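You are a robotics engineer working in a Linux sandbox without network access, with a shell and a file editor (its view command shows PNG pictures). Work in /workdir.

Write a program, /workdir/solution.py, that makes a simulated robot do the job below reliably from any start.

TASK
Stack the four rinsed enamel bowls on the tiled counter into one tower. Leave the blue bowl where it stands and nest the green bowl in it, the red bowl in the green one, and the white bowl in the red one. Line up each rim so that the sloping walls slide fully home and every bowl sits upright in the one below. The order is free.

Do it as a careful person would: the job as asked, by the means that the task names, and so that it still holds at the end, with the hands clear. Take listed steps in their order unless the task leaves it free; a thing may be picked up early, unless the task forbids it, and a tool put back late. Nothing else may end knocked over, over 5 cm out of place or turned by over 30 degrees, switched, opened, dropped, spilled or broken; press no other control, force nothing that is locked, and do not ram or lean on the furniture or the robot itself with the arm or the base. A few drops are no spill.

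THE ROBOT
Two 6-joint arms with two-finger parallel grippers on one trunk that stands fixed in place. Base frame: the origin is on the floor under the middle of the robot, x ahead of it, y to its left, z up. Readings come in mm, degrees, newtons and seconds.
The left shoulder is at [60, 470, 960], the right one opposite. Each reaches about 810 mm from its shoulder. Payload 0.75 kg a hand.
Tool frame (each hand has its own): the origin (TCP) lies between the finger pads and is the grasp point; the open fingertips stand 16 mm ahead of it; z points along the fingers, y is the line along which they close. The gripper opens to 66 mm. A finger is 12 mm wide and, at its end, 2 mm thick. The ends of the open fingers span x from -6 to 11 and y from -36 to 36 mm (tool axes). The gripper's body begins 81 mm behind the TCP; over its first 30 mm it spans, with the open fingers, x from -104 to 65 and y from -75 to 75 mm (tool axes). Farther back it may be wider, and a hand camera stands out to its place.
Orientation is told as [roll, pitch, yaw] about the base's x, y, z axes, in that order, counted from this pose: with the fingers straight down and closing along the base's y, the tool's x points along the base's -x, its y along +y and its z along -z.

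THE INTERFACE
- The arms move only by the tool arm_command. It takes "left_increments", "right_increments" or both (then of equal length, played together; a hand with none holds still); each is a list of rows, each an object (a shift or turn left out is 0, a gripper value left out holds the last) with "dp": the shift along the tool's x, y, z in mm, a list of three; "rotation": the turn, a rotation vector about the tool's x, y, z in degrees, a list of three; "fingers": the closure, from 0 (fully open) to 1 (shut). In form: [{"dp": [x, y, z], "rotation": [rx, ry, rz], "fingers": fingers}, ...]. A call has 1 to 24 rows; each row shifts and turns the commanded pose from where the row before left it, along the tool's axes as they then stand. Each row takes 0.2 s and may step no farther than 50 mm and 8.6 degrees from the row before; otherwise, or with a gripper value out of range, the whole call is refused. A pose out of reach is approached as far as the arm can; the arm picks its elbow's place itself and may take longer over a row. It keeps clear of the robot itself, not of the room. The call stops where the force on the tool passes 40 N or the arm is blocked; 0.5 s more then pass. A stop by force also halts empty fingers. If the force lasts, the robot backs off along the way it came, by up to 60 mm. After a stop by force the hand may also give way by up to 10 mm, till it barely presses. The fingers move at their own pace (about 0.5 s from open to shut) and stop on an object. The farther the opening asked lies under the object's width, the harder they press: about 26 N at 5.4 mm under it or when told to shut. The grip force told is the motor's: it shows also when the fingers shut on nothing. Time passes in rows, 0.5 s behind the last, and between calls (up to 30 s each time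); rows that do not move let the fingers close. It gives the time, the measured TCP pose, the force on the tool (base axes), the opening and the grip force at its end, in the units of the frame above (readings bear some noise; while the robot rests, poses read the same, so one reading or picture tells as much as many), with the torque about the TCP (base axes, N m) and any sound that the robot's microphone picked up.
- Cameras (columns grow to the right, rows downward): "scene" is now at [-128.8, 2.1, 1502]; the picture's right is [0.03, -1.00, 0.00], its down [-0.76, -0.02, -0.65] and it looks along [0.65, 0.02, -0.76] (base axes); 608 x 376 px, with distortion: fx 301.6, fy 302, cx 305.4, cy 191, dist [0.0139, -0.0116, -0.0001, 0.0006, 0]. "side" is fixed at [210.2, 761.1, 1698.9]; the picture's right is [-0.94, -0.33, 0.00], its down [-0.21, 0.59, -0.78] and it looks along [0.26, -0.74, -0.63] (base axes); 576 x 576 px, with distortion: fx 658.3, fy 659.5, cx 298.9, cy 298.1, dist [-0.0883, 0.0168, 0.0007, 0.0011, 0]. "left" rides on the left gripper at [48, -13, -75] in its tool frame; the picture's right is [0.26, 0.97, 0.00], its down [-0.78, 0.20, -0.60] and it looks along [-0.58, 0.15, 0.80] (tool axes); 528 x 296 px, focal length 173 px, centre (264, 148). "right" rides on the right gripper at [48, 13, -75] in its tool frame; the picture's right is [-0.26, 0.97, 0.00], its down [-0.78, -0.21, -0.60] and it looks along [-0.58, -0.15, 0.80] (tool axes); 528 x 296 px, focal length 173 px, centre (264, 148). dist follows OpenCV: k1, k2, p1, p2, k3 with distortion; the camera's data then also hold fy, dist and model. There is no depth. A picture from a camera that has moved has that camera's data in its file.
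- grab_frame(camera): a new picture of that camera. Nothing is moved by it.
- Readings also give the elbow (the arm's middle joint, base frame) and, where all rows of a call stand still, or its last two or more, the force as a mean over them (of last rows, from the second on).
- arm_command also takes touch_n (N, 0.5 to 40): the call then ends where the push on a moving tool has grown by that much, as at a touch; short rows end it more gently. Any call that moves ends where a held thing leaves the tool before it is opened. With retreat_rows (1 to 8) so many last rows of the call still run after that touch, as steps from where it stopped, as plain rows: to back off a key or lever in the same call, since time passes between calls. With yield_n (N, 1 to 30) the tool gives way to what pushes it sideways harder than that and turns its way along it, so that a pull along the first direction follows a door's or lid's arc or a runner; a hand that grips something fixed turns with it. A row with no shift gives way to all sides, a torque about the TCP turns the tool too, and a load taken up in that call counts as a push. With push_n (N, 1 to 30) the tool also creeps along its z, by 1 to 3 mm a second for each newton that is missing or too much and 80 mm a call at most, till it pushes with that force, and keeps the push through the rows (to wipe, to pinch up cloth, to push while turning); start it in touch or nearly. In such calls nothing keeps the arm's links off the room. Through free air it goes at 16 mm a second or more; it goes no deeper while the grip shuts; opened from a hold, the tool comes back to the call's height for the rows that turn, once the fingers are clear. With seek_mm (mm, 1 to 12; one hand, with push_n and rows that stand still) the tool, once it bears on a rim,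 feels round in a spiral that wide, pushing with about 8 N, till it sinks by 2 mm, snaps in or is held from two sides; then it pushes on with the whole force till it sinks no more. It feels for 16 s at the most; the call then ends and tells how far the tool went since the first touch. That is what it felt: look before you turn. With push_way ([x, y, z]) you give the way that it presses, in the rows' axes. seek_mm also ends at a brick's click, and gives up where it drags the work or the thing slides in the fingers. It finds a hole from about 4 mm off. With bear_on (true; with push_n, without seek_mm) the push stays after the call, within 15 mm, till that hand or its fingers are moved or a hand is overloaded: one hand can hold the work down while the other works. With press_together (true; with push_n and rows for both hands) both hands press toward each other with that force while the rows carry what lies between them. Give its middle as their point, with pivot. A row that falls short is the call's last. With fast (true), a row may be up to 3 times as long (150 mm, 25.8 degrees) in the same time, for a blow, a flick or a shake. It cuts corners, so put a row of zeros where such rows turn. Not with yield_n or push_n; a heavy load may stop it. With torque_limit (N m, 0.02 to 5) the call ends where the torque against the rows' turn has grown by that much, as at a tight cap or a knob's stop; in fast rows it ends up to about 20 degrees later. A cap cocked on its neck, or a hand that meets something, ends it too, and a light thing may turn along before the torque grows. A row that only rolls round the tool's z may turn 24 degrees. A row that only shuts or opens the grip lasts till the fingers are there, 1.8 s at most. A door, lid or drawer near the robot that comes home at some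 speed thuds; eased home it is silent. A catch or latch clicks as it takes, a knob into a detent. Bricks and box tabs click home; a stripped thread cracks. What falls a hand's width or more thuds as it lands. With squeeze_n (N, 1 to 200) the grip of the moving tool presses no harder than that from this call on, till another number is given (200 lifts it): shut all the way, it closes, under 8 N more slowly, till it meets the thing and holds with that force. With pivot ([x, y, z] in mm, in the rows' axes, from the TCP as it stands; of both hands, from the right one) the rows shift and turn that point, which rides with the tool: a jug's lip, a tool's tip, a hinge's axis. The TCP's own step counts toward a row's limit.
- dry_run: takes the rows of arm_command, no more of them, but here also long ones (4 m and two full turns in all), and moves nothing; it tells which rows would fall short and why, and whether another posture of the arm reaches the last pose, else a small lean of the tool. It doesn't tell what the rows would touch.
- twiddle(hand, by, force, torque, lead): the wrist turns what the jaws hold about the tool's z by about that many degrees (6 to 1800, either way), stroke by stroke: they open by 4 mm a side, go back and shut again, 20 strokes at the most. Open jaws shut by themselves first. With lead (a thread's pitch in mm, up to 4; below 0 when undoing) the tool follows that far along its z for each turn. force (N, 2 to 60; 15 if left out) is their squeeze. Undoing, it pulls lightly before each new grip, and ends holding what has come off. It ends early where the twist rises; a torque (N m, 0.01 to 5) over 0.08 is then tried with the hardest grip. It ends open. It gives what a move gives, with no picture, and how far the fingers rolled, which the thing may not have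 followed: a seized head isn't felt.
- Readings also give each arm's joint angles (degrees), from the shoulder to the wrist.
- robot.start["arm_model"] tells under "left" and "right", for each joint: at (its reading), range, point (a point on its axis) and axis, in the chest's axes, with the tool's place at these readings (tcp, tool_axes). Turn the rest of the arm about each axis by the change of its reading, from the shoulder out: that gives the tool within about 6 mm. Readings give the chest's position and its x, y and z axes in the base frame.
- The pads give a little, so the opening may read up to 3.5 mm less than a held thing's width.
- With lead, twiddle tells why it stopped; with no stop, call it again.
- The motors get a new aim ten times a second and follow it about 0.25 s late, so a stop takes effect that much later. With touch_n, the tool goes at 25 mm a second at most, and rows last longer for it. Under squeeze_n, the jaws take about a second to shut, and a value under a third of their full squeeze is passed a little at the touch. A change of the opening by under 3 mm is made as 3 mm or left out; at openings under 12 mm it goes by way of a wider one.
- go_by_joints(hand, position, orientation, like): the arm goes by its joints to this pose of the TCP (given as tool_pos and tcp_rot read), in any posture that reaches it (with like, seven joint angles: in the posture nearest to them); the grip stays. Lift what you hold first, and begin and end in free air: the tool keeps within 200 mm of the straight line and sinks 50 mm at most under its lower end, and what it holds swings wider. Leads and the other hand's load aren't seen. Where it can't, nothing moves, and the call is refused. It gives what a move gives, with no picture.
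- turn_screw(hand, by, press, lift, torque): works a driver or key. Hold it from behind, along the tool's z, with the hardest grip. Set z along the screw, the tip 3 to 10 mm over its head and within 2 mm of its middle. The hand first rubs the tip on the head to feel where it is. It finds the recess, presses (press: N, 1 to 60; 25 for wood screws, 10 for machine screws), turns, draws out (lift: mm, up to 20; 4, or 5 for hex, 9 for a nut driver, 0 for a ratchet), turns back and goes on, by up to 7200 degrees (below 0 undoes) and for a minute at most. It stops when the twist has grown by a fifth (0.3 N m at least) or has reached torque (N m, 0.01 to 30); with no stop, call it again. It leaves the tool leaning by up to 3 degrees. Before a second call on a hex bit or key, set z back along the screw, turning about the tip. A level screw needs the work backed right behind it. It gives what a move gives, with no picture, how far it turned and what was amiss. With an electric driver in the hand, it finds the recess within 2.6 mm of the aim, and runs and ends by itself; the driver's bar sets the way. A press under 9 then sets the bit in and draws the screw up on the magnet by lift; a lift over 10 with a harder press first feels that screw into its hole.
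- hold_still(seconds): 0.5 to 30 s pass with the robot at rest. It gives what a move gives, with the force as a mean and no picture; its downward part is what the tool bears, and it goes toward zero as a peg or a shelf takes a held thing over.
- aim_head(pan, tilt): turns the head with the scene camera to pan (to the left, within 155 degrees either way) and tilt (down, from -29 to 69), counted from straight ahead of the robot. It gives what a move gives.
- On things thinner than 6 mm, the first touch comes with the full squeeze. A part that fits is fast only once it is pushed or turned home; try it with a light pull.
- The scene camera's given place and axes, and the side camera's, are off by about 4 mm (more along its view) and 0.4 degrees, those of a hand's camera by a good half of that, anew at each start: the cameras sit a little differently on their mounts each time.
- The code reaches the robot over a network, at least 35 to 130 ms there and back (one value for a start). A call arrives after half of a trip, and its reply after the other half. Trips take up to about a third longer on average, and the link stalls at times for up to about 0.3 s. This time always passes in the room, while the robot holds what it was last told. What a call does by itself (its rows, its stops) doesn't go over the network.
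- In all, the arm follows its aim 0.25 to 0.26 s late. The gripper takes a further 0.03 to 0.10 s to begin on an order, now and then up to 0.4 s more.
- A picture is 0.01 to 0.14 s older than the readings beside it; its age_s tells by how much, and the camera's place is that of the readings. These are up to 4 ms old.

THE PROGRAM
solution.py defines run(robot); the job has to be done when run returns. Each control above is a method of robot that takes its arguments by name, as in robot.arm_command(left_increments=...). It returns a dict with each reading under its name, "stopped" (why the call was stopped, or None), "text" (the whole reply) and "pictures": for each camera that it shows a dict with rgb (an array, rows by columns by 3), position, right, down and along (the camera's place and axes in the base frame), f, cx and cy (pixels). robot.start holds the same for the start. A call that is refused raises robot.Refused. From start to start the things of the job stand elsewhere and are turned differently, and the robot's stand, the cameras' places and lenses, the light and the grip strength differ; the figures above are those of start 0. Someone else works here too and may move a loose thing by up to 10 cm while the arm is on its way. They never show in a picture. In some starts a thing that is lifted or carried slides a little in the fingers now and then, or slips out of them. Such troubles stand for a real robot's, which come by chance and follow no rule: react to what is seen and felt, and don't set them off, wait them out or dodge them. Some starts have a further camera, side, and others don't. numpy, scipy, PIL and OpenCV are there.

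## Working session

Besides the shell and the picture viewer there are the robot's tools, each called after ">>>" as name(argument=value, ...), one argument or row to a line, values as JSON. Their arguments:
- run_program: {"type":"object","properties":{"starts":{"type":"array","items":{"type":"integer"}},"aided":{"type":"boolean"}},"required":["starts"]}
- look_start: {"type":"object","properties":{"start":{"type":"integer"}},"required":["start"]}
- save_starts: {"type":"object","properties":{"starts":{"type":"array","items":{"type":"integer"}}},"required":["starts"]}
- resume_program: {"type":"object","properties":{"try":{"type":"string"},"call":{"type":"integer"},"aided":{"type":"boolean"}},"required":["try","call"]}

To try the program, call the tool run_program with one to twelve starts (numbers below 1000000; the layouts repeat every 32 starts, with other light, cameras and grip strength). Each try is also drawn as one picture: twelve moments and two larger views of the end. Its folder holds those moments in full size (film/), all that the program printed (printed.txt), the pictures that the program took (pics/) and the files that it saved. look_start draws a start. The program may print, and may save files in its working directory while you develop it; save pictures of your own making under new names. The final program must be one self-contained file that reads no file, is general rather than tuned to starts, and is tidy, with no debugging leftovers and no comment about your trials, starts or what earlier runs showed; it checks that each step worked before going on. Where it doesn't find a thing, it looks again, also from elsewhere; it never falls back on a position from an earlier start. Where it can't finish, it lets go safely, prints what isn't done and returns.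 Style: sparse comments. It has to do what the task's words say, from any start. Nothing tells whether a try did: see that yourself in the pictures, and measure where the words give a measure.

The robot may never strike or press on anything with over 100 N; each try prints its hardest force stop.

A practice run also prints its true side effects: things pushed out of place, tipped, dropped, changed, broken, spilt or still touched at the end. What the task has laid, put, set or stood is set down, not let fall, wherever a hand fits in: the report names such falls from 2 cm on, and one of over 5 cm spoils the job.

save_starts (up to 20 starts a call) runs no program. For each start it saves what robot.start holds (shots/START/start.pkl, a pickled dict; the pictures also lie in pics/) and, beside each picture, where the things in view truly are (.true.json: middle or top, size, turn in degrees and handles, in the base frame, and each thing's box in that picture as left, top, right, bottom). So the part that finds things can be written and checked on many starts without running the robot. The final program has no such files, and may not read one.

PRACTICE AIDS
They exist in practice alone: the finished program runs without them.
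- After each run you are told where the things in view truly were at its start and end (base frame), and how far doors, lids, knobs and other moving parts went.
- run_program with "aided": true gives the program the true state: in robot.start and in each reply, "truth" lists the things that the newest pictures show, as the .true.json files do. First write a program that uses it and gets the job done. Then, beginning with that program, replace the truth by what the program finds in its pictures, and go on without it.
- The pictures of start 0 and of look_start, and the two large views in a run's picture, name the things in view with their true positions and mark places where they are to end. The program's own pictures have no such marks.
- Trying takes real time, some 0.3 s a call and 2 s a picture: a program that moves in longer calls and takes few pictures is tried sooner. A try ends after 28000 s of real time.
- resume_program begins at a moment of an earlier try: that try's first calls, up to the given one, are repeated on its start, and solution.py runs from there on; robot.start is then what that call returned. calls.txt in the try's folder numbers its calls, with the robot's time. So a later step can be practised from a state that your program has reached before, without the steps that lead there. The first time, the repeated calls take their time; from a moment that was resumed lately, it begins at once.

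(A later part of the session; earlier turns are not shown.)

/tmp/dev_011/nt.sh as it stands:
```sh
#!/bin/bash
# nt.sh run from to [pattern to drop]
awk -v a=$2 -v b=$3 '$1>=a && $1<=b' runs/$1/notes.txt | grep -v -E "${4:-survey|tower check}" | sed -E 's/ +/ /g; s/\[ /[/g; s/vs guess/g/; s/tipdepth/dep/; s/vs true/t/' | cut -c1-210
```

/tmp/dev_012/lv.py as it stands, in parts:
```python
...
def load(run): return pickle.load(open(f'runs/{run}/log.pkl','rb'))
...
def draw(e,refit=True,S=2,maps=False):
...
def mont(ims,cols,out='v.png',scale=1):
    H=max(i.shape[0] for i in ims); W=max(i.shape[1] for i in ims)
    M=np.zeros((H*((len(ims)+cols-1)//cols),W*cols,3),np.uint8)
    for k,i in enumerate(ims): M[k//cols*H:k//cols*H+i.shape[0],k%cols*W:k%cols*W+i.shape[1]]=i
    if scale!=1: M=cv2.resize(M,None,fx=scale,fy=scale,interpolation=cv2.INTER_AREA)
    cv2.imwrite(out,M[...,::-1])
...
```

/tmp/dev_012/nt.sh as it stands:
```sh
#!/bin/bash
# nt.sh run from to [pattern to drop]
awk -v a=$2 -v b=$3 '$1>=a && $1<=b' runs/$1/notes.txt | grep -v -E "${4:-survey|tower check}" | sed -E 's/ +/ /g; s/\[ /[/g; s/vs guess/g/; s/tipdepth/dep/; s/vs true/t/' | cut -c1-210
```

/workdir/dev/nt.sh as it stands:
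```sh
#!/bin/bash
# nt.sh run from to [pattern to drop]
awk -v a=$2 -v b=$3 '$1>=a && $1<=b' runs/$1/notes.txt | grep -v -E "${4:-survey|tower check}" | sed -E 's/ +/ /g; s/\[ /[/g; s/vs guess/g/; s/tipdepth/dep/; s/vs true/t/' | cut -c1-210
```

>>> run_program(
  starts=[4,14,22,0,6,2],
  aided=true,
)

```text
start 4: the program ran to its end; ended at 47 s after 35 calls; force stops 0; side effects: none; picture: runs/015_start4/film.png
truly, at the start (base frame, mm): enamel bowl middle [499.0, -215.0, 951.0], turned 78.0 degrees; enamel bowl top [532.0, 0.0, 924.0], turned -86.0 degrees; enamel bowl middle [589.0, 256.0, 951.0], turned 125.0 degrees; enamel bowl top [499.0, -217.0, 924.0], turned 78.0 degrees; enamel bowl middle [541.0, -481.0, 951.0], turned -118.0 degrees; enamel bowl top [590.0, 254.0, 924.0], turned 125.0 degrees; enamel bowl middle [532.0, -2.0, 951.0], turned -86.0 degrees
truly, at the end (base frame, mm): enamel bowl middle [541.0, 0.0, 968.0], turned 88.0 degrees; enamel bowl top [539.0, -2.0, 924.0], turned -71.0 degrees; enamel bowl middle [589.0, 256.0, 951.0], turned 125.0 degrees; enamel bowl top [542.0, -2.0, 942.0], turned 88.0 degrees; enamel bowl middle [541.0, -481.0, 951.0], turned -118.0 degrees; enamel bowl top [590.0, 254.0, 924.0], turned 125.0 degrees; enamel bowl middle [540.0, -4.0, 951.0], turned -71.0 degrees; left hot plate heat dial middle [689.0, -160.0, 959.0], turned to 210.0 degrees (shut 210.0, open 0.0); blender speed dial middle [712.0, 150.0, 975.0], turned to 0.0 degrees (shut 0.0, open 110.0); stove oven dial middle [340.0, 657.0, 833.0], turned to 0.0 degrees (shut 0.0, open 260.0); hot plate middle [805.0, -270.0, 957.0], turned -90.0 degrees; right hot plate heat dial middle [688.0, -380.0, 959.0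], turned to 210.0 degrees (shut 210.0, open 0.0); blender jar middle [810.0, 129.0, 1165.0], turned -90.0 degrees; blender middle [810.0, 150.0, 1000.0], turned -90.0 degrees; stove front right knob middle [341.0, 814.0, 833.0], turned to 0.0 degrees (shut 0.0, open 160.0); blender lid middle [810.0, 150.0, 1282.0], turned -90.0 degrees
truly, parts that move: stove oven dial turns from 0 (shut) to 260 (open) degrees: 0 at the start, 0 to 0 on the way, 0 at the end; stove front right knob turns from 0 (shut) to 160 (open) degrees: 0 at the start, 0 to 0 on the way, 0 at the end; left hot plate heat dial turns from 210 (shut) to 0 (open) degrees: 210 at the start, 210 to 210 on the way, 210 at the end; blender speed dial turns from 0 (shut) to 110 (open) degrees: 0 at the start, 0 to 0 on the way, 0 at the end; right hot plate heat dial turns from 210 (shut) to 0 (open) degrees: 210 at the start, 210 to 210 on the way, 210 at the end; dish cabinet right drawer slides from 0 (shut) to 312 (open) mm: 0 at the start, 0 to 0 on the way, 0 at the end; dish cabinet left drawer slides from 0 (shut) to 312 (open) mm: 0 at the start, 0 to 0 on the way, 0 at the end
Traceback (most recent call last):
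  File "solution.py", line 981, in run
    real_run(Proxy(robot))
    ~~~~~~~~^^^^^^^^^^^^^^
  File "solution.py", line 895, in run
    job.advance()
    ~~~~~~~~~~~^^
  File "solution.py", line 863, in advance
    self.reseat(colour, rim)
    ~~~~~~~~~~~^^^^^^^^^^^^^
  File "solution.py", line 848, in reseat
    self.pinch(hand, colour, seen, floor)
    ~~~~~~~~~~^^^^^^^^^^^^^^^^^^^^^^^^^^^
  File "solution.py", line 669, in pinch
    obstacles = self.others(colour) + [self.tower] * level
                                      ~~~~~~~~~~~~~^~~~~~~
TypeError: can't multiply sequence by non-int of type 'numpy.bool'

start 14: the program ran to its end; ended at 169 s after 137 calls; force stops 0; side effects: none; picture: runs/015_start14/film.png
truly, at the start (base frame, mm): enamel bowl middle [450.0, -223.0, 951.0], turned -88.0 degrees; enamel bowl top [469.0, 73.0, 924.0], turned 102.0 degrees; enamel bowl middle [525.0, 270.0, 951.0], turned -82.0 degrees; enamel bowl top [450.0, -221.0, 924.0], turned -88.0 degrees; enamel bowl middle [394.0, -406.0, 951.0], turned 85.0 degrees; enamel bowl top [525.0, 272.0, 924.0], turned -82.0 degrees; enamel bowl middle [469.0, 75.0, 951.0], turned 102.0 degrees; blender speed dial middle [662.0, 150.0, 975.0], turned to 0.0 degrees (shut 0.0, open 110.0); left hot plate heat dial middle [639.0, -160.0, 959.0], turned to 210.0 degrees (shut 210.0, open 0.0)
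truly, at the end (base frame, mm): enamel bowl middle [468.0, 75.0, 966.0], turned -59.0 degrees; enamel bowl top [467.0, 77.0, 924.0], turned 101.0 degrees; enamel bowl middle [467.0, 75.0, 981.0], turned -99.0 degrees; enamel bowl top [467.0, 77.0, 939.0], turned -59.0 degrees; enamel bowl middle [467.0, 80.0, 996.0], turned 101.0 degrees; enamel bowl top [467.0, 77.0, 954.0], turned -99.0 degrees; pink dish cloth middle [287.0, -734.0, 921.0], its own corners [[183.0, -636.0, 921.0], [187.0, -833.0, 921.0], [386.0, -829.0, 921.0], [381.0, -632.0, 921.0]], 100% lying open; stove oven dial middle [290.0, 658.0, 833.0], turned to 0.0 degrees (shut 0.0, open 260.0); stove front right knob middle [290.0, 814.0, 833.0], turned to 0.0 degrees (shut 0.0, open 160.0); right hot plate heat dial middle [639.0, -380.0, 959.0], turned to 210.0 degrees (shut 210.0, open 0.0)
truly, parts that move: blender speed dial turns from 0 (shut) to 110 (open) degrees: 0 at the start, 0 to 0 on the way, 0 at the end; left hot plate heat dial turns from 210 (shut) to 0 (open) degrees: 210 at the start, 210 to 210 on the way, 210 at the end; right hot plate heat dial turns from 210 (shut) to 0 (open) degrees: 210 at the start, 210 to 210 on the way, 210 at the end; stove oven dial turns from 0 (shut) to 260 (open) degrees: 0 at the start, 0 to 0 on the way, 0 at the end; stove front right knob turns from 0 (shut) to 160 (open) degrees: 0 at the start, 0 to 0 on the way, 0 at the end; dish cabinet left drawer slides from 0 (shut) to 312 (open) mm: 0 at the start, 0 to 0 on the way, 0 at the end; dish cabinet right drawer slides from 0 (shut) to 312 (open) mm: 0 at the start, 0 to 0 on the way, 0 at the end
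Setback: the white bowl slid in the fingers.
All four bowls are nested.

start 22: the program ran to its end; ended at 222 s after 202 calls; force stops 0; side effects: none; picture: runs/015_start22/film.png
truly, at the start (base frame, mm): enamel bowl middle [581.0, -191.0, 951.0], turned -20.0 degrees; enamel bowl top [657.0, 60.0, 924.0], turned -55.0 degrees; enamel bowl middle [584.0, 343.0, 951.0], turned -105.0 degrees; enamel bowl top [579.0, -190.0, 924.0], turned -20.0 degrees; enamel bowl middle [653.0, -404.0, 951.0], turned -87.0 degrees; enamel bowl top [585.0, 345.0, 924.0], turned -105.0 degrees; pink dish cloth middle [437.0, -734.0, 921.0], its own corners [[333.0, -636.0, 921.0], [337.0, -833.0, 921.0], [536.0, -829.0, 921.0], [531.0, -632.0, 921.0]], 100% lying open
truly, at the end (base frame, mm): enamel bowl middle [669.0, 73.0, 966.0], turned -42.0 degrees; enamel bowl top [667.0, 75.0, 924.0], turned -42.0 degrees; enamel bowl middle [665.0, 74.0, 981.0], turned -162.0 degrees; enamel bowl top [668.0, 74.0, 940.0], turned -42.0 degrees; enamel bowl middle [668.0, 73.0, 997.0], turned -82.0 degrees; enamel bowl top [668.0, 74.0, 955.0], turned -162.0 degrees; pink dish cloth middle [437.0, -734.0, 921.0], its own corners [[333.0, -636.0, 921.0], [337.0, -833.0, 921.0], [536.0, -829.0, 921.0], [531.0, -632.0, 921.0]], 100% lying open; stove oven dial middle [440.0, 658.0, 833.0], turned to 0.0 degrees (shut 0.0, open 260.0); stove front right knob middle [440.0, 814.0, 833.0], turned to 0.0 degrees (shut 0.0, open 160.0)
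truly, parts that move: stove oven dial turns from 0 (shut) to 260 (open) degrees: 0 at the start, 0 to 0 on the way, 0 at the end; stove front right knob turns from 0 (shut) to 160 (open) degrees: 0 at the start, 0 to 0 on the way, 0 at the end; left hot plate heat dial turns from 210 (shut) to 0 (open) degrees: 210 at the start, 210 to 210 on the way, 210 at the end; right hot plate heat dial turns from 210 (shut) to 0 (open) degrees: 210 at the start, 210 to 210 on the way, 210 at the end; dish cabinet right drawer slides from 0 (shut) to 312 (open) mm: 0 at the start, 0 to 0 on the way, 0 at the end; blender speed dial turns from 0 (shut) to 110 (open) degrees: 0 at the start, 0 to 0 on the way, 0 at the end; dish cabinet left drawer slides from 0 (shut) to 312 (open) mm: 0 at the start, 0 to 0 on the way, 0 at the end
All four bowls are nested.

start 0: the program ran to its end; ended at 139 s after 119 calls; force stops 0; side effects: none; picture: runs/015_start0/film.png
truly, at the start (base frame, mm): enamel bowl middle [559.0, -184.0, 951.0], turned 112.0 degrees; enamel bowl top [505.0, 12.0, 924.0], turned -97.0 degrees; enamel bowl middle [559.0, 261.0, 951.0], turned -165.0 degrees; enamel bowl top [560.0, -186.0, 924.0], turned 112.0 degrees; enamel bowl middle [591.0, -481.0, 951.0], turned -54.0 degrees; enamel bowl top [561.0, 262.0, 924.0], turned -165.0 degrees; enamel bowl middle [505.0, 10.0, 951.0], turned -97.0 degrees; stove oven dial middle [390.0, 657.0, 833.0], turned to 0.0 degrees (shut 0.0, open 260.0)
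truly, at the end (base frame, mm): enamel bowl middle [503.0, 14.0, 966.0], turned 135.0 degrees; enamel bowl top [505.0, 12.0, 924.0], turned -105.0 degrees; enamel bowl middle [502.0, 12.0, 981.0], turned 175.0 degrees; enamel bowl top [505.0, 12.0, 939.0], turned 135.0 degrees; enamel bowl middle [507.0, 13.0, 996.0], turned 15.0 degrees; enamel bowl top [505.0, 12.0, 954.0], turned 175.0 degrees; pink dish cloth middle [387.0, -734.0, 921.0], its own corners [[283.0, -636.0, 921.0], [287.0, -833.0, 921.0], [486.0, -829.0, 921.0], [481.0, -632.0, 921.0]], 100% lying open; stove oven dial middle [390.0, 657.0, 833.0], turned to 0.0 degrees (shut 0.0, open 260.0)
truly, parts that move: stove oven dial turns from 0 (shut) to 260 (open) degrees: 0 at the start, 0 to 0 on the way, 0 at the end; stove front right knob turns from 0 (shut) to 160 (open) degrees: 0 at the start, 0 to 0 on the way, 0 at the end; left hot plate heat dial turns from 210 (shut) to 0 (open) degrees: 210 at the start, 210 to 210 on the way, 210 at the end; blender speed dial turns from 0 (shut) to 110 (open) degrees: 0 at the start, 0 to 0 on the way, 0 at the end; right hot plate heat dial turns from 210 (shut) to 0 (open) degrees: 210 at the start, 210 to 210 on the way, 210 at the end; dish cabinet right drawer slides from 0 (shut) to 312 (open) mm: 0 at the start, 0 to 0 on the way, 0 at the end; dish cabinet left drawer slides from 0 (shut) to 312 (open) mm: 0 at the start, 0 to 0 on the way, 0 at the end
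All four bowls are nested.

start 6: the program ran to its end; ended at 149 s after 127 calls; force stops 0; side effects: none; picture: runs/015_start6/film.png
truly, at the start (base frame, mm): enamel bowl middle [663.0, -192.0, 951.0], turned 27.0 degrees; enamel bowl top [635.0, 29.0, 924.0], turned -172.0 degrees; enamel bowl middle [556.0, 216.0, 951.0], turned 10.0 degrees; enamel bowl top [661.0, -193.0, 924.0], turned 27.0 degrees; enamel bowl middle [575.0, -403.0, 951.0], turned 176.0 degrees; enamel bowl top [554.0, 216.0, 924.0], turned 10.0 degrees; pink dish cloth middle [437.0, -734.0, 921.0], its own corners [[333.0, -636.0, 921.0], [337.0, -833.0, 921.0], [536.0, -829.0, 921.0], [531.0, -632.0, 921.0]], 100% lying open; stove oven dial middle [440.0, 657.0, 833.0], turned to 0.0 degrees (shut 0.0, open 260.0)
truly, at the end (base frame, mm): enamel bowl middle [654.0, 27.0, 966.0], turned 36.0 degrees; enamel bowl top [652.0, 26.0, 924.0], turned -164.0 degrees; enamel bowl middle [654.0, 23.0, 985.0], turned -5.0 degrees; enamel bowl top [652.0, 26.0, 939.0], turned 36.0 degrees; enamel bowl middle [575.0, -403.0, 951.0], turned 176.0 degrees; enamel bowl top [653.0, 20.0, 959.0], turned -5.0 degrees; enamel bowl middle [650.0, 25.0, 951.0], turned -164.0 degrees; pink dish cloth middle [437.0, -734.0, 921.0], its own corners [[333.0, -636.0, 921.0], [337.0, -833.0, 921.0], [536.0, -829.0, 921.0], [531.0, -632.0, 921.0]], 100% lying open; blender speed dial middle [812.0, 150.0, 975.0], turned to 0.0 degrees (shut 0.0, open 110.0); blender jar middle [910.0, 129.0, 1165.0], turned -90.0 degrees; dish cabinet left drawer middle [637.0, 212.0, 709.0], slid to 0.0 (shut 0.0, open 312.0); blender middle [910.0, 150.0, 1000.0], turned -90.0 degrees
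truly, parts that move: stove oven dial turns from 0 (shut) to 260 (open) degrees: 0 at the start, 0 to 0 on the way, 0 at the end; stove front right knob turns from 0 (shut) to 160 (open) degrees: 0 at the start, 0 to 0 on the way, 0 at the end; left hot plate heat dial turns from 210 (shut) to 0 (open) degrees: 210 at the start, 210 to 210 on the way, 210 at the end; right hot plate heat dial turns from 210 (shut) to 0 (open) degrees: 210 at the start, 210 to 210 on the way, 210 at the end; dish cabinet right drawer slides from 0 (shut) to 312 (open) mm: 0 at the start, 0 to 0 on the way, 0 at the end; blender speed dial turns from 0 (shut) to 110 (open) degrees: 0 at the start, 0 to 0 on the way, 0 at the end; dish cabinet left drawer slides from 0 (shut) to 312 (open) mm: 0 at the start, 0 to 0 on the way, 0 at the end
Traceback (most recent call last):
  File "solution.py", line 981, in run
    real_run(Proxy(robot))
    ~~~~~~~~^^^^^^^^^^^^^^
  File "solution.py", line 895, in run
    job.advance()
    ~~~~~~~~~~~^^
  File "solution.py", line 863, in advance
    self.reseat(colour, rim)
    ~~~~~~~~~~~^^^^^^^^^^^^^
  File "solution.py", line 848, in reseat
    self.pinch(hand, colour, seen, floor)
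    ~~~~~~~~~~^^^^^^^^^^^^^^^^^^^^^^^^^^^
  File "solution.py", line 669, in pinch
    obstacles = self.others(colour) + [self.tower] * level
                                      ~~~~~~~~~~~~~^~~~~~~
TypeError: can't multiply sequence by non-int of type 'numpy.bool'

start 2: the program ran to its end; ended at 183 s after 151 calls; force stops 0; side effects: none; picture: runs/015_start2/film.png
truly, at the start (base frame, mm): enamel bowl middle [543.0, -241.0, 951.0], turned 128.0 degrees; enamel bowl top [617.0, 25.0, 924.0], turned -6.0 degrees; enamel bowl middle [508.0, 230.0, 951.0], turned -153.0 degrees; enamel bowl top [544.0, -243.0, 924.0], turned 128.0 degrees; enamel bowl middle [529.0, -478.0, 951.0], turned 11.0 degrees; enamel bowl top [510.0, 231.0, 924.0], turned -153.0 degrees; stove oven dial middle [390.0, 657.0, 833.0], turned to 0.0 degrees (shut 0.0, open 260.0); enamel bowl middle [619.0, 25.0, 951.0], turned -6.0 degrees
truly, at the end (base frame, mm): enamel bowl middle [615.0, 28.0, 966.0], turned 155.0 degrees; enamel bowl top [617.0, 27.0, 924.0], turned -5.0 degrees; enamel bowl middle [615.0, 27.0, 981.0], turned -165.0 degrees; enamel bowl top [617.0, 27.0, 939.0], turned 155.0 degrees; enamel bowl middle [620.0, 29.0, 997.0], turned 35.0 degrees; enamel bowl top [617.0, 27.0, 954.0], turned -165.0 degrees; pink dish cloth middle [387.0, -734.0, 921.0], its own corners [[283.0, -636.0, 921.0], [287.0, -833.0, 921.0], [486.0, -829.0, 921.0], [481.0, -632.0, 921.0]], 100% lying open; stove oven dial middle [390.0, 657.0, 833.0], turned to 0.0 degrees (shut 0.0, open 260.0); stove front right knob middle [391.0, 814.0, 833.0], turned to 0.0 degrees (shut 0.0, open 160.0)
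truly, parts that move: stove oven dial turns from 0 (shut) to 260 (open) degrees: 0 at the start, 0 to 0 on the way, 0 at the end; stove front right knob turns from 0 (shut) to 160 (open) degrees: 0 at the start, 0 to 0 on the way, 0 at the end; right hot plate heat dial turns from 210 (shut) to 0 (open) degrees: 210 at the start, 210 to 210 on the way, 210 at the end; left hot plate heat dial turns from 210 (shut) to 0 (open) degrees: 210 at the start, 210 to 210 on the way, 210 at the end; dish cabinet right drawer slides from 0 (shut) to 312 (open) mm: 0 at the start, 0 to 0 on the way, 0 at the end; blender speed dial turns from 0 (shut) to 110 (open) degrees: 0 at the start, 0 to 0 on the way, 0 at the end; dish cabinet left drawer slides from 0 (shut) to 312 (open) mm: 0 at the start, 0 to 0 on the way, 0 at the end
All four bowls are nested.
```

```bash
cd /workdir && dev/nt.sh 015_start4 0 50 | head -50; echo ------; dev/nt.sh 015_start6 0 150 | cut -c1-190
```

```text
 9.1 PLAN green right lean 43 dist 672 relay None front 384.0
 13.2 look 1 blue g [-3.5 2.7 -4.4] n [-3. 2.7] sup 82 dep -68.4 gap 66.0 | t [3. 4.4 -4.4] tilt 0 yaw 34.0
 16.8 look 2 green g [-9.9 8.8 1.1] n [0.7 0.4] sup 79 dep -51.8 gap 40.0 | t [-1. 9.6 1.1] tilt 0 yaw 38.0
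 18.7 look 3 green g [-0.7 2.6 1.8] n [0.8 -0.7] sup 56 dep 8.5 gap 40.0 | t [-0.8 12.6 3.5] tilt 0 yaw 38.0
 19.8 grip green az 76 miss [0.2 -2.3 -0.8] d 375 J [-54.4 36. -86. ]
 21.0 pinch gap 3.1
 22.4 look 4 green g [5.2 -2.5 -0.5] n [1.5 1.2] sup 54 dep 12.5 gap 3.1 | t [1.7 11.9 2.7] tilt 2 yaw 34.0
 23.6 look 6 green g [-0.1 0.7 -0.6] n [0.7 -0. ] sup 51 dep 11.9 gap 3.1 | t [0.8 10.9 3.2] tilt 1 yaw 35.0
 24.9 look 7 green g [0.3 -0.9 0.5] n [2.3 1.1] sup 51 dep 12.6 gap 3.1 | t [2.7 8.9 3.3] tilt 3 yaw 36.0
 27.0 look 8 green g [-2.6 -0.5 1. ] n [-0.2 0.8] sup 50 dep 14.2 gap 3.1 | t [-1.3 7. 3.6] tilt 1 yaw 11.0
 29.2 stage 45 lag [-1.7 0.7 -6.2] off [-2.2 0.8 38.1] [7.6, 10.4, 4.7] d 540 J [-33.9 50.7 -114.6]
 30.4 stage 18 lag [-1. -0.2 6.2] off [1.4 -1. 24.8] [1.8, 2.9, 5.7] d 538 J [-37.4 50.3 -112.6]
 33.8 stage 2 lag [1.8 1.3 12.2] off [2.7 1.5 3.6] [5.2, 3.2, 6.6] d 528 J [-40.6 45.4 -107.4]
 33.8 look 10 green g [2.6 -0.8 2. ] n [-4. -2.3] sup 56 dep 12.5 gap 3.2 | t [-5.3 10.5 2. ] tilt 4 yaw 9.0
 33.8 SEAT green az 91 [5.3 0.7 5.6] tilt 4.6 lag [1.8 1.3 12.2] [5.2, 3.2, 6.6] TRUE (539,-1,981 t0 y9) (541,-1,999 t4 y9)
 42.4 HEAD green 11 rise -0.2 tilt 5.1 TRUE (541,-2,998 t3 y8)
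 42.4 RESEAT right -1 35
 46.5 look 12 green g [-2.1 -1.1 -3.9] n [-6.3 1.1] sup 70 dep -66.6 gap 24.1 | t [2.2 2. -6.1] tilt 3 yaw 8.0
 46.5 Traceback (most recent call last):
------
 9.1 PLAN green right lean 43 dist 598 relay [530. -100. 981.] front 484.0
 13.9 look 1 green g [5.4 -8.4 -9.9] n [1.9 0. ] sup 75 dep -56.2 gap 40.0 | t [11.8 -6.3 -9.9] tilt 0 yaw 27.0
 15.8 look 2 green g [-0.1 -0.6 0.9] n [0.1 -0.1] sup 68 dep 6.5 gap 40.0 | t [14.1 -6.9 -7.9] tilt 0 yaw 27.0
 16.8 grip green az 71 miss [0.4 0.5 -0.3] d 531 J [-31.1 44.8 -114.2]
 18.0 pinch gap 4.0
 19.0 look 3 green g [-3.6 4.2 -3.5] n [1.2 4.9] sup 44 dep 14.6 gap 4.0 | t [15.8 -2.6 -8.2] tilt 6 yaw 32.0
 21.8 look 5 green g [-1.3 -0.5 -0.4] n [-1. 1.9] sup 45 dep 13.7 gap 3.2 | t [15.6 -5.5 -9.6] tilt 2 yaw 6.0
 23.1 stage 45 lag [-2.6 -0.3 -20.2] off [-2.8 -0.4 21.8] [-6.3, -4.6, -8.1] d 485 J [-25.6 46.5 -116.9]
 24.3 stage 18 lag [-0.1 -3.1 -3.1] off [2.5 -2.7 13.6] [-0.8, -1.4, 4.2] d 486 J [-27.7 46.2 -116.3]
 25.6 stage 2 lag [3.1 -2. 6.2] off [3.7 1.1 -4.9] [2.0, 0.2, 10.1] d 478 J [-30.5 42.1 -112.1]
 26.4 set down lag [4.2 -1.5 10.9]
 34.3 PLAN green left lean 52 dist 727 relay None front 484.0
 38.5 look 8 blue g [-5.8 -5.5 -4.9] n [-0.8 0.3] sup 78 dep -60.6 gap 66.0 | t [-1. -3.4 -4.9] tilt 0 yaw 28.0
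 41.8 look 9 green g [-7.7 -6.1 -2.4] n [-0.1 0.2] sup 77 dep -41.8 gap 40.0 | t [-1.2 -3.5 -2.4] tilt 0 yaw 7.0
 43.5 look 10 green g [-0.5 -0.1 -0.9] n [-0.1 0.4] sup 64 dep -0.8 gap 40.0 | t [-1.7 -3.4 -3.5] tilt 0 yaw 7.0
 44.8 grip green az -114 miss [0.6 1.5 0.1] d 552 J [-27.7 29.7 -130.2]
 46.1 pinch gap 5.2
 50.3 look 11 green g [-4.6 2.6 -3.5] n [1.1 -1.3] sup 82 dep -42.0 gap 40.2 | t [-5.2 -2.8 -7.3] tilt 0 yaw 2.0
 52.0 look 12 green g [-0.6 0.7 0.5] n [0.3 0.2] sup 66 dep 1.1 gap 40.2 | t [-4.7 -3.3 -5.1] tilt 0 yaw 2.0
 53.0 grip green az -95 miss [0.5 0.1 0.2] d 560 J [-47. 47.7 -100.1]
 54.2 pinch gap 8.4
 59.1 look 13 green g [3.3 0.5 2.2] n [-1.2 0.3] sup 75 dep -41.7 gap 40.4 | t [-0.3 -3.8 -3.3] tilt 0 yaw 1.0
 60.8 look 14 green g [-0.7 0.6 0.5] n [-0.2 0.8] sup 64 dep 3.0 gap 40.4 | t [-2.1 -2.9 -2.7] tilt 0 yaw 1.0
 61.9 grip green az -113 miss [-0.1 -1.6 -0.9] d 550 J [-29.7 30.2 -127.7]
 63.2 pinch gap 8.0
 67.4 look 15 green g [-3.4 0.2 -3.9] n [1.2 -1.4] sup 83 dep -42.6 gap 40.0 | t [-5.5 -2.7 -7.4] tilt 0 yaw 38.0
 69.1 look 16 green g [-0.4 0.6 -0.5] n [0.5 0.1] sup 66 dep 0.4 gap 40.0 | t [-4.7 -3.4 -6. ] tilt 0 yaw 38.0
 70.2 grip green az -93 miss [0.2 0.6 1. ] d 561 J [-47.8 49.9 -98.4]
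 71.4 pinch gap 4.8
 75.9 look 17 green g [1.4 -1.1 3.6] n [-1.4 0.5] sup 76 dep -39.7 gap 39.8 | t [-1.2 -4.6 -2.6] tilt 0 yaw 35.0
 77.6 look 18 green g [-0.2 0.5 -0.4] n [-0.1 0.6] sup 64 dep 1.5 gap 39.8 | t [-2.6 -3.6 -3.2] tilt 0 yaw 35.0
 78.7 grip green az -111 miss [-0.5 -0.6 -0.3] d 547 J [-33.9 31.1 -122.3]
 79.8 pinch gap 9.2
 84.0 look 19 green g [-3.2 3. -2.5] n [1.1 -1.4] sup 84 dep -41.9 gap 40.2 | t [-4.8 -3.6 -6.5] tilt 0 yaw 33.0
 85.6 look 20 green g [-0.6 1.1 -1.7] n [0.4 0.3] sup 70 dep -0.2 gap 40.2 | t [-4.3 -3.8 -6.3] tilt 0 yaw 33.0
 86.7 grip green az -91 miss [0.4 -0.9 0.6] d 561 J [-49. 51.7 -95.9]
 87.9 pinch gap 4.0
 88.8 look 21 green g [-1.5 0.5 -3.6] n [-5.4 -4. ] sup 62 dep 12.5 gap 3.2 | t [-7.3 -5.9 -5.8] tilt 7 yaw 32.0
 90.4 look 23 green g [1.2 -0.6 -1.6] n [-5.6 5. ] sup 60 dep 10.7 gap 3.2 | t [-6.1 -1.9 -4.8] tilt 7 yaw 32.0
 92.3 look 24 green g [-1. 0.6 1.2] n [-9.8 5.6] sup 63 dep 12.6 gap 3.2 | t [-8. -0.1 -3.2] tilt 10 yaw 0.0
 94.7 stage 45 lag [-1.6 -1.3 -7.2] off [-1.8 -1.4 36.5] [-20.7, 19.3, -6.7] d 569 J [-36.9 47.3 -108.7]
 95.8 stage 18 lag [-0.5 0.2 -0.2] off [1.1 1.6 17.3] [-2.1, 1.8, 4.1] d 569 J [-38.6 48.1 -108.8]
 99.2 stage 2 lag [3.3 2.1 13.3] off [4.5 2. 2.7] [12.7, -12.3, 12.7] d 570 J [-40.2 48. -107.5]
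 99.2 look 26 green g [-2.3 0.6 2.1] n [-2.6 0.8] sup 63 dep 12.0 gap 3.2 | t [-4.9 -1.8 -5.6] tilt 3 yaw 38.0
 99.2 SEAT green az -84 [2.2 2.6 4.8] tilt 2.7 lag [3.3 2.1 13.3] [12.7, -12.3, 12.7] TRUE (639,31,981 t0 y36) (640,31,1001 t3 y38)
108.3 HEAD green 27 rise -1.4 tilt 3.0 TRUE (640,32,997 t2 y38)
109.5 PLAN red left lean 52 dist 729 relay None front 484.0
113.4 look 29 green g [-6.3 -7.1 -5.9] n [-4.8 0.1] sup 70 dep -62.1 gap 24.2 | t [-1.2 -3.4 -6.9] tilt 2 yaw 38.0
117.1 look 30 red g [-16.3 -4.6 -11.1] n [5.6 -0.3] sup 58 dep -62.9 gap 40.2 | t [-10.9 -1.5 -11.1] tilt 0 yaw 10.0
119.2 look 31 red g [-1.6 0.2 1.3] n [0.2 0.4] sup 57 dep 8.0 gap 40.2 | t [-5.2 -1.7 -8.1] tilt 0 yaw 10.0
120.3 grip red az -73 miss [2.8 0.6 0.5] d 396 J [-68.3 35.9 -71.6]
121.5 pinch gap 3.6
122.7 look 32 red g [-12.9 1.3 -8.3] n [3.8 -9.8] sup 42 dep 12.0 gap 3.6 | t [-16.4 -2.4 1. ] tilt 6 yaw 8.0
124.1 look 34 red g [-3.5 0.7 3.7] n [-1.6 -1.4] sup 39 dep 16.1 gap 3.2 | t [-22. 3.4 3.5] tilt 3 yaw 8.0
125.8 look 35 red g [1.6 0.2 -1.5] n [1.4 -2. ] sup 38 dep 14.5 gap 3.2 | t [-17. 3.1 5.5] tilt 3 yaw 7.0
128.2 look 36 red NONE
130.6 stage 45 lag [1.5 0.3 -0.1] off [1.3 0.3 44.7] [0.7, 0.5, 3.1] d 569 J [-39.9 40.4 -106.4]
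131.8 stage 18 lag [1.3 0.2 4.7] off [0. -0. 22.9] [-0.9, 1.6, 4.6] d 569 J [-42. 41.9 -106.2]
135.1 stage 2 lag [1.9 1.3 16. ] off [1.5 1. 5.4] [3.2, -2.6, 10.2] d 561 J [-47.9 38.8 -99.1]
135.1 look 38 red g [3.3 1.8 5.3] n [0.3 10. ] sup 39 dep 6.3 gap 3.6 | t [-14.2 10. -2.7] tilt 10 yaw 36.0
135.1 SEAT red az -86 [4.9 2.7 10.8] tilt 10.1 lag [1.9 1.3 16. ] [3.2, -2.6, 10.2] TRUE (651,26,981 t0 y36) (651,26,996 t0 y36) (652,21,1018 t10 y36)
145.0 HEAD red 39 rise -0.3 tilt 5.8 TRUE (652,26,996 t0 y36) (652,23,1015 t6 y35)
145.0 RESEAT left -1 52
149.2 look 40 red g [-5.6 -12.8 9.3] n [-2.8 6.6] sup 41 dep -119.5 gap 24.4 | t [3.6 -6.3 5. ] tilt 6 yaw 35.0
149.2 Traceback (most recent call last):
```

```bash
cd /workdir && for r in runs/012_* runs/015_*; do echo "== $r"; grep -E "SEAT|HEAD|PLAN|TROUBLE" $r/notes.txt | sed -E 's/ +/ /g; s/\[ /[/g; s/front.*//; s/lag \[[^]]*\] \[[^]]*\]//' | cut -c1-170; done | grep -v PLAN | head -120
```

```text
== runs/012_start1
 48.4 SEAT green az -6 [0.6 -0.6 -0.9] tilt 1.3  TRUE (595,-35,981 t0 y33) (595,-34,997 t1 y33)
 57.1 HEAD green 13 rise -1.8 tilt 2.1 TRUE (595,-34,997 t1 y33)
 79.2 TROUBLE the red bowl slid in the fingers
117.2 SEAT red az -7 [-2.2 0.4 0.8] tilt 1.0  TRUE (592,-35,981 t0 y34) (592,-34,996 t0 y34) (592,-35,1012 t1 y34)
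125.5 HEAD red 31 rise -4.2 tilt 1.3 TRUE (592,-34,996 t0 y34) (592,-35,1011 t0 y34)
153.9 SEAT white az -6 [-1.2 0.5 1.6] tilt 0.6  TRUE (592,-35,981 t0 y34) (592,-35,996 t0 y34) (592,-35,1011 t0 y34) (592,-35,1026 t0 y34)
163.3 HEAD white 42 rise -0.8 tilt 1.2 TRUE (591,-35,996 t0 y34) (591,-35,1011 t0 y34) (591,-35,1026 t0 y34)
== runs/012_start13
 79.8 SEAT green az 12 [-0.6 -3.7 16.8] tilt 3.8  TRUE (632,81,981 t0 y32) (633,81,1011 t3 y9)
 88.2 HEAD green 22 rise 14.7 tilt 5.5 TRUE (633,81,1011 t3 y8)
106.6 SEAT green az 32 [0.1 -1.7 2.3] tilt 2.1  TRUE (633,77,981 t0 y30) (632,76,998 t4 y30)
115.2 HEAD green 28 rise 0.5 tilt 3.3 TRUE (633,77,997 t2 y29)
140.7 SEAT red az 32 [3.4 -1.7 0.9] tilt 1.0  TRUE (638,78,981 t0 y31) (638,78,996 t0 y31) (638,77,1013 t3 y31)
149.2 HEAD red 39 rise -0.7 tilt 1.7 TRUE (638,77,996 t0 y31) (637,77,1013 t3 y31)
234.7 SEAT white az 31 [0.6 -1.7 -0.7] tilt 2.6  TRUE (645,77,981 t0 y31) (645,77,996 t0 y31) (645,77,1011 t1 y31) (644,76,1028 t3 y31)
243.2 HEAD white 64 rise 4.0 tilt 2.6 TRUE (645,76,996 t0 y31) (646,77,1011 t0 y31) (644,76,1028 t2 y30)
== runs/012_start14
 42.6 SEAT green az 7 [-1. -1.9 3.1] tilt 0.5  TRUE (467,70,981 t0 y7) (467,69,996 t1 y7)
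 51.6 HEAD green 11 rise -2.5 tilt 2.1 TRUE (467,70,996 t0 y7)
 77.7 SEAT red az 7 [2.9 1. 1.4] tilt 0.9  TRUE (469,69,981 t0 y8) (469,68,996 t0 y8) (469,68,1011 t1 y8)
 86.3 HEAD red 22 rise -5.1 tilt 0.9 TRUE (468,68,996 t0 y8) (469,68,1011 t1 y8)
106.0 TROUBLE stopped in row 6 (right hand): the held thing left the tool; the commanded pose is now the measured one
131.2 TROUBLE the white bowl slid in the fingers
160.7 TROUBLE stopped in row 4 (right hand): the held thing left the tool; the commanded pose is now the measured one
202.1 SEAT white az 7 [-0.1 -0.9 1.3] tilt 1.4  TRUE (468,64,981 t0 y10) (468,63,996 t0 y10) (468,63,1011 t0 y10) (467,64,1027 t2 y10)
210.4 HEAD white 53 rise 3.2 tilt 2.6 TRUE (468,63,996 t0 y10) (468,63,1011 t0 y10) (468,63,1027 t1 y10)
== runs/012_start2
 54.8 SEAT green az 31 [4.1 -0.3 1. ] tilt 1.8  TRUE (622,24,981 t0 y31) (622,23,997 t1 y31)
 63.5 HEAD green 16 rise -2.0 tilt 1.7 TRUE (621,23,996 t1 y31)
 90.2 SEAT red az 31 [1. 2. 2.] tilt 0.5  TRUE (624,25,981 t1 y29) (623,25,996 t1 y29) (622,25,1012 t1 y29)
 99.0 HEAD red 27 rise -4.2 tilt 1.3 TRUE (623,25,996 t0 y29) (623,26,1011 t0 y29)
161.0 SEAT white az 30 [1.8 -1.2 -0.9] tilt 2.0  TRUE (627,23,981 t0 y31) (627,23,996 t0 y31) (627,24,1011 t0 y31) (627,24,1027 t1 y31)
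169.9 HEAD white 46 rise 0.0 tilt 0.8 TRUE (625,22,996 t0 y30) (625,23,1011 t0 y30) (625,22,1026 t0 y30)
== runs/012_start22
 55.2 SEAT green az 10 [-0.4 -5.7 10.9] tilt 2.0  TRUE (655,54,981 t0 y16) (656,53,1000 t2 y14)
 63.8 HEAD green 16 rise -1.5 tilt 3.2 TRUE (656,54,996 t0 y15)
 98.3 SEAT red az 12 [-0.1 -2.4 6.4] tilt 4.7  TRUE (654,56,981 t0 y15) (654,56,996 t0 y15) (657,55,1015 t5 y15)
106.7 HEAD red 29 rise -0.5 tilt 4.3 TRUE (654,56,996 t0 y15) (656,55,1014 t4 y14)
149.7 TROUBLE stopped in row 4 (left hand): the held thing left the tool; the commanded pose is now the measured one
178.5 TROUBLE the white bowl is not seen standing where it was
209.4 TROUBLE the white bowl is not found
236.4 TROUBLE the white bowl is not found
263.2 TROUBLE the white bowl is not found
277.6 TROUBLE the white bowl is not seen standing where it was
308.6 TROUBLE the white bowl is not found
322.9 TROUBLE the white bowl is not seen standing where it was
354.1 TROUBLE the white bowl is not found
== runs/012_start3
 40.3 SEAT green az -3 [0.4 -1.4 2.8] tilt 0.5  TRUE (559,1,981 t0 y39) (559,2,996 t0 y39)
 48.6 HEAD green 12 rise -2.6 tilt 1.2 TRUE (559,2,996 t0 y39)
 74.5 SEAT red az -2 [-2.6 -2.5 8.1] tilt 1.6  TRUE (560,-1,983 t3 y0) (559,-1,998 t3 y0) (557,-1,1015 t1 y0)
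 82.8 HEAD red 23 rise -4.4 tilt 0.7 TRUE (560,-2,996 t0 y39) (560,-2,1011 t0 y39)
118.8 SEAT white az -3 [-1.7 0.1 1.1] tilt 0.7  TRUE (559,-2,981 t0 y39) (558,-2,996 t0 y39) (558,-2,1011 t0 y39) (559,-2,1026 t0 y39)
126.9 HEAD white 36 rise 0.2 tilt 0.8 TRUE (558,-2,996 t0 y39) (558,-2,1011 t0 y39) (559,-2,1026 t0 y39)
== runs/012_start4
 33.0 TROUBLE stopped in row 3 (right hand): the held thing left the tool; the commanded pose is now the measured one
 64.3 SEAT green az -1 [-1.5 0.9 4.8] tilt 2.0  TRUE (532,-1,981 t0 y39) (533,-1,996 t0 y39)
 72.9 HEAD green 19 rise -2.9 tilt 3.2 TRUE (533,-1,996 t0 y39)
107.4 SEAT red az -0 [-1. -2.7 7. ] tilt 2.2  TRUE (533,-4,982 t2 y1) (533,-3,997 t2 y1) (530,-5,1015 t3 y1)
115.8 HEAD red 32 rise -3.4 tilt 1.2 TRUE (532,-4,996 t0 y1) (532,-4,1011 t0 y1)
152.5 SEAT white az -1 [0.4 3. 1.8] tilt 0.9  TRUE (535,-3,981 t0 y36) (534,-2,996 t0 y36) (535,-2,1011 t0 y36) (535,-2,1027 t1 y36)
161.2 HEAD white 45 rise 1.5 tilt 0.4 TRUE (535,-2,996 t0 y37) (534,-2,1011 t0 y37) (535,-3,1026 t0 y37)
== runs/012_start6
 65.4 SEAT green az 35 [5.5 -3.4 5.6] tilt 4.7  TRUE (640,24,981 t1 y33) (642,24,1000 t6 y34)
 74.3 HEAD green 18 rise -1.2 tilt 4.1 TRUE (629,18,997 t2 y29)
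115.9 SEAT red az 32 [1.3 1.9 4.1] tilt 1.3  TRUE (628,23,981 t0 y31) (629,24,997 t1 y31) (628,23,1014 t2 y31)
124.8 HEAD red 33 rise -3.2 tilt 1.4 TRUE (629,24,996 t1 y31) (628,24,1012 t1 y31)
146.7 TROUBLE the white bowl slid in the fingers
228.4 SEAT white az 32 [0.5 -2.8 3.9] tilt 6.2  TRUE (633,18,982 t2 y32) (633,19,997 t3 y32) (632,19,1013 t3 y32) (631,16,1031 t5 y31)
237.0 HEAD white 61 rise 0.8 tilt 2.9 TRUE (632,19,996 t0 y30) (631,19,1011 t0 y30) (631,19,1027 t1 y30)
== runs/015_start0
 33.0 SEAT green az 93 [0.8 1.6 2.3] tilt 1.1  TRUE (506,14,981 t0 y14) (506,14,996 t1 y14)
 41.8 HEAD green 11 rise -1.8 tilt 1.4 TRUE (505,14,996 t0 y14)
 85.1 SEAT red az -105 [1.9 0.5 7.7] tilt 1.5  TRUE (502,12,981 t1 y9) (502,12,996 t1 y9) (502,12,1012 t1 y9)
 93.3 HEAD red 27 rise -2.5 tilt 0.6 TRUE (502,12,996 t0 y9) (502,13,1011 t0 y9)
131.4 SEAT white az 93 [4. -0.5 1.7] tilt 1.6  TRUE (505,12,981 t0 y15) (505,12,996 t0 y15) (504,13,1011 t0 y15) (505,12,1026 t0 y15)
139.3 HEAD white 41 rise 4.3 tilt 1.7 TRUE (505,12,996 t0 y15) (504,12,1011 t0 y15) (505,12,1026 t0 y15)
== runs/015_start14
 36.6 SEAT green az 98 [3.7 2. 1.7] tilt 2.6  TRUE (470,75,981 t0 y22) (471,75,997 t1 y22)
 46.4 HEAD green 11 rise -1.3 tilt 2.2 TRUE (470,74,996 t1 y21)
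 75.1 SEAT red az -101 [2.1 -1.3 4.9] tilt 0.6  TRUE (467,74,981 t0 y20) (468,74,996 t0 y20) (467,74,1011 t0 y20)
 83.5 HEAD red 23 rise -4.4 tilt 0.8 TRUE (468,74,996 t0 y20) (467,74,1011 t0 y20)
122.1 TROUBLE the white bowl slid in the fingers
160.7 SEAT white az -101 [-1.9 2.9 7.2] tilt 2.3  TRUE (467,77,981 t0 y21) (467,77,996 t0 y21) (467,77,1011 t0 y21) (467,78,1027 t1 y21)
168.9 HEAD white 45 rise 0.5 tilt 1.8 TRUE (467,77,996 t0 y21) (467,77,1011 t0 y21) (467,78,1026 t0 y21)
== runs/015_start2
 70.3 SEAT green az -85 [2.8 0.7 -0.9] tilt 1.6  TRUE (618,24,981 t0 y35) (618,25,996 t0 y35)
 79.5 HEAD green 19 rise -1.3 tilt 2.3 TRUE (618,24,996 t0 y35)
107.5 SEAT red az -85 [1.9 0.5 1.1] tilt 0.8  TRUE (617,26,981 t0 y36) (616,26,996 t0 y36) (616,26,1011 t0 y36)
116.7 HEAD red 31 rise -4.3 tilt 0.9 TRUE (616,26,996 t0 y36) (616,26,1011 t0 y36)
172.9 SEAT white az -85 [2. 1.2 1.1] tilt 1.2  TRUE (617,28,981 t0 y35) (617,28,996 t0 y35) (616,28,1011 t0 y35) (617,28,1028 t2 y35)
182.4 HEAD white 51 rise 1.7 tilt 0.9 TRUE (617,27,996 t0 y35) (617,28,1011 t0 y35) (618,28,1027 t2 y35)
== runs/015_start22
 67.9 SEAT green az -84 [4.9 2.4 3.3] tilt 3.1  TRUE (663,62,981 t1 y39) (663,62,997 t2 y39)
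 76.3 HEAD green 19 rise -0.2 tilt 3.0 TRUE (664,62,996 t1 y39)
111.7 SEAT red az -85 [5.1 2.9 6.8] tilt 0.7  TRUE (666,70,981 t0 y1) (666,70,996 t1 y1) (666,71,1012 t1 y1)
120.3 HEAD red 33 rise -2.1 tilt 1.0 TRUE (666,70,996 t1 y1) (666,71,1011 t1 y1)
213.5 SEAT white az -86 [2.9 2.1 7.8] tilt 1.0  TRUE (667,74,981 t1 y39) (667,74,997 t1 y39) (667,75,1012 t1 y39) (668,76,1028 t2 y39)
222.1 HEAD white 62 rise 2.8 tilt 1.4 TRUE (667,74,996 t1 y38) (667,75,1011 t1 y38) (668,75,1027 t1 y38)
== runs/015_start4
 33.8 SEAT green az 91 [5.3 0.7 5.6] tilt 4.6  TRUE (539,-1,981 t0 y9) (541,-1,999 t4 y9)
 42.4 HEAD green 11 rise -0.2 tilt 5.1 TRUE (541,-2,998 t3 y8)
 42.4 RESEAT right -1 35
== runs/015_start6
 99.2 SEAT green az -84 [2.2 2.6 4.8] tilt 2.7  TRUE (639,31,981 t0 y36) (640,31,1001 t3 y38)
108.3 HEAD green 27 rise -1.4 tilt 3.0 TRUE (640,32,997 t2 y38)
135.1 SEAT red az -86 [4.9 2.7 10.8] tilt 10.1  TRUE (651,26,981 t0 y36) (651,26,996 t0 y36) (652,21,1018 t10 y36)
145.0 HEAD red 39 rise -0.3 tilt 5.8 TRUE (652,26,996 t0 y36) (652,23,1015 t6 y35)
145.0 RESEAT left -1 52
```

```bash
cd /workdir && for r in runs/012_* runs/015_*; do echo -n "$r: "; grep -E "pinch gap|no settle" $r/notes.txt | awk '{printf "%s ", ($2=="no")?"NS":$4}'; echo; done; echo; for r in runs/015_*; do echo "== $r"; grep -B1 -E "SEAT" $r/notes.txt | grep look | sed -E 's/ +/ /g; s/\[ /[/g' | cut -c1-150;  grep -E "PLAN" $r/notes.txt | cut -c1-60 | tr '\n' ';'; echo; done
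```

```text
runs/012_start1: 5.3 4.8 3.9 5.3 3.2 3.2 3.2 
runs/012_start13: 3.1 5.7 6.0 7.0 3.9 3.1 3.3 5.2 3.1 6.6 4.8 8.5 3.4 
runs/012_start14: 7.6 3.0 3.0 3.0 3.0 3.0 5.7 3.0 
runs/012_start2: 3.1 3.8 4.0 5.9 4.0 4.1 
runs/012_start22: 3.0 3.0 8.5 3.7 3.0 3.3 
runs/012_start3: 6.1 3.2 3.2 6.4 3.2 
runs/012_start4: 7.7 3.1 3.1 8.3 3.7 6.0 3.7 
runs/012_start6: 6.2 3.6 4.0 5.6 9.2 3.6 7.0 3.2 4.4 9.4 6.4 7.6 8.6 3.6 
runs/015_start0: 3.2 5.0 5.4 3.2 6.5 3.2 
runs/015_start14: 3.8 3.4 5.7 4.9 3.0 3.0 
runs/015_start2: 5.2 4.0 3.1 3.1 3.1 3.4 
runs/015_start22: 6.3 3.0 4.1 10.7 3.3 4.1 4.4 7.4 6.3 5.5 7.4 3.3 
runs/015_start4: 3.1 
runs/015_start6: 4.0 5.2 8.4 8.0 4.8 9.2 4.0 3.6 

== runs/015_start0
 33.0 look 10 green vs guess [-0. -0.9 1.4] n [-0.3 -1. ] sup 58 tipdepth 13.0 gap 3.2 | vs true [2.3 -0.6 -1.3] tilt 1 yaw 14.0
 85.1 look 26 red vs guess [-1.3 1.6 3.6] n [-1. 1.1] sup 52 tipdepth 14.3 gap 3.6 | vs true [5.7 5.7 4.2] tilt 1 yaw 9.0
131.4 look 40 white vs guess [0.2 -0.9 1.6] n [1. -1.3] sup 51 tipdepth 9.0 gap 3.2 | vs true [1.7 -0.8 -1.4] tilt 0 yaw 15.0
  9.0 PLAN green right lean 41 dist 659 relay None front 436; 43.0 PLAN red left lean 39 dist 645 relay None front 436.0; 94.5 PLAN white right lean 41 dist 658 relay None front 436;
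== runs/015_start14
 36.6 look 10 green vs guess [1.7 -0.4 0.4] n [-1. -2.4] sup 52 tipdepth 9.9 gap 3.4 | vs true [7.7 -5. -5.1] tilt 1 yaw 22.0
 75.1 look 22 red vs guess [-0.4 1.3 1.7] n [-0.2 0.6] sup 60 tipdepth 10.7 gap 3.0 | vs true [1.8 10.9 -4.4] tilt 0 yaw 20.0
160.7 look 44 white vs guess [-3.4 2.1 4.8] n [-1.9 -1.4] sup 54 tipdepth 17.5 gap 3.0 | vs true [0.8 14. -4.3] tilt 1 yaw 21.0
  9.4 PLAN green right lean 45 dist 684 relay None front 334; 47.8 PLAN red left lean 35 dist 570 relay None front 334.0; 84.9 PLAN white right lean 45 dist 684 relay None front 334;136.6 PLAN white left lean 44 dist 569 relay None front 334.;
== runs/015_start2
 70.3 look 18 green vs guess [-0.9 0.8 3.5] n [-0.4 1.6] sup 54 tipdepth 10.2 gap 3.4 | vs true [1.2 1. -4.2] tilt 0 yaw 35.0
107.5 look 30 red vs guess [-0.3 0.2 1.2] n [0.8 -0.1] sup 51 tipdepth 11.1 gap 3.2 | vs true [1.2 2.6 -5.5] tilt 0 yaw 36.0
172.9 look 50 white vs guess [-0.5 0.4 2.2] n [-1.1 -0.3] sup 49 tipdepth 14.1 gap 3.2 | vs true [0.3 1.4 -4.6] tilt 2 yaw 35.0
  9.1 PLAN green right lean 35 dist 576 relay [480. -76. 981; 44.7 PLAN green left lean 50 dist 710 relay None front 434.; 80.8 PLAN red left lean 50 dist 715 relay None front 434.0;118.0 PLAN white right lean 35 dist 593 relay [480. -52. 981;149.0 PLAN white left lean 50 dist 715 relay None front 434.;
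== runs/015_start22
 67.9 look 18 green vs guess [1. 0.2 1.4] n [-2.7 1.4] sup 67 tipdepth 9.7 gap 3.3 | vs true [-7.1 -12. 3.4] tilt 2 yaw 39.0
111.7 look 32 red vs guess [-0.1 0.7 2. ] n [0.6 -0.5] sup 58 tipdepth 10.2 gap 3.0 | vs true [-6. -12.7 -0.5] tilt 1 yaw 1.0
213.5 look 61 white vs guess [-0.6 0.2 1. ] n [-1. 0.3] sup 55 tipdepth 11.8 gap 3.3 | vs true [-5.6 -12.5 0.9] tilt 2 yaw 39.0
  9.0 PLAN green right lean 38 dist 636 relay [528. -40. 981; 41.4 PLAN green left lean 52 dist 724 relay None front 482.; 77.5 PLAN red left lean 52 dist 727 relay None front 482.0;121.5 PLAN white right lean 41 dist 655 relay [528. -12. 981;148.6 PLAN white left lean 52 dist 725 relay None front 482.;
== runs/015_start4
 33.8 look 10 green vs guess [2.6 -0.8 2. ] n [-4. -2.3] sup 56 tipdepth 12.5 gap 3.2 | vs true [-5.3 10.5 2. ] tilt 4 yaw 9.0
  9.1 PLAN green right lean 43 dist 672 relay None front 384;
== runs/015_start6
 99.2 look 26 green vs guess [-2.3 0.6 2.1] n [-2.6 0.8] sup 63 tipdepth 12.0 gap 3.2 | vs true [-4.9 -1.8 -5.6] tilt 3 yaw 38.0
135.1 look 38 red vs guess [3.3 1.8 5.3] n [0.3 10. ] sup 39 tipdepth 6.3 gap 3.6 | vs true [-14.2 10. -2.7] tilt 10 yaw 36.0
  9.1 PLAN green right lean 43 dist 598 relay [ 530. -100.  ; 34.3 PLAN green left lean 52 dist 727 relay None front 484.;109.5 PLAN red left lean 52 dist 729 relay None front 484.0;
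```

```bash
cd /workdir && cat > dev/lv2.py <<'E'
import sys; sys.path.insert(0,'dev')
from lv import *
ims=[]
for a in sys.argv[1:]:
    run,idx=a.split(':'); L=load(run)
    for i in idx.split(','): ims.append(draw(L[int(i)],refit=False))
mont(ims,2,scale=0.75)
E
python dev/lv2.py 015_start6:29,31,32,35,36,38
```

```text
(no output)
```

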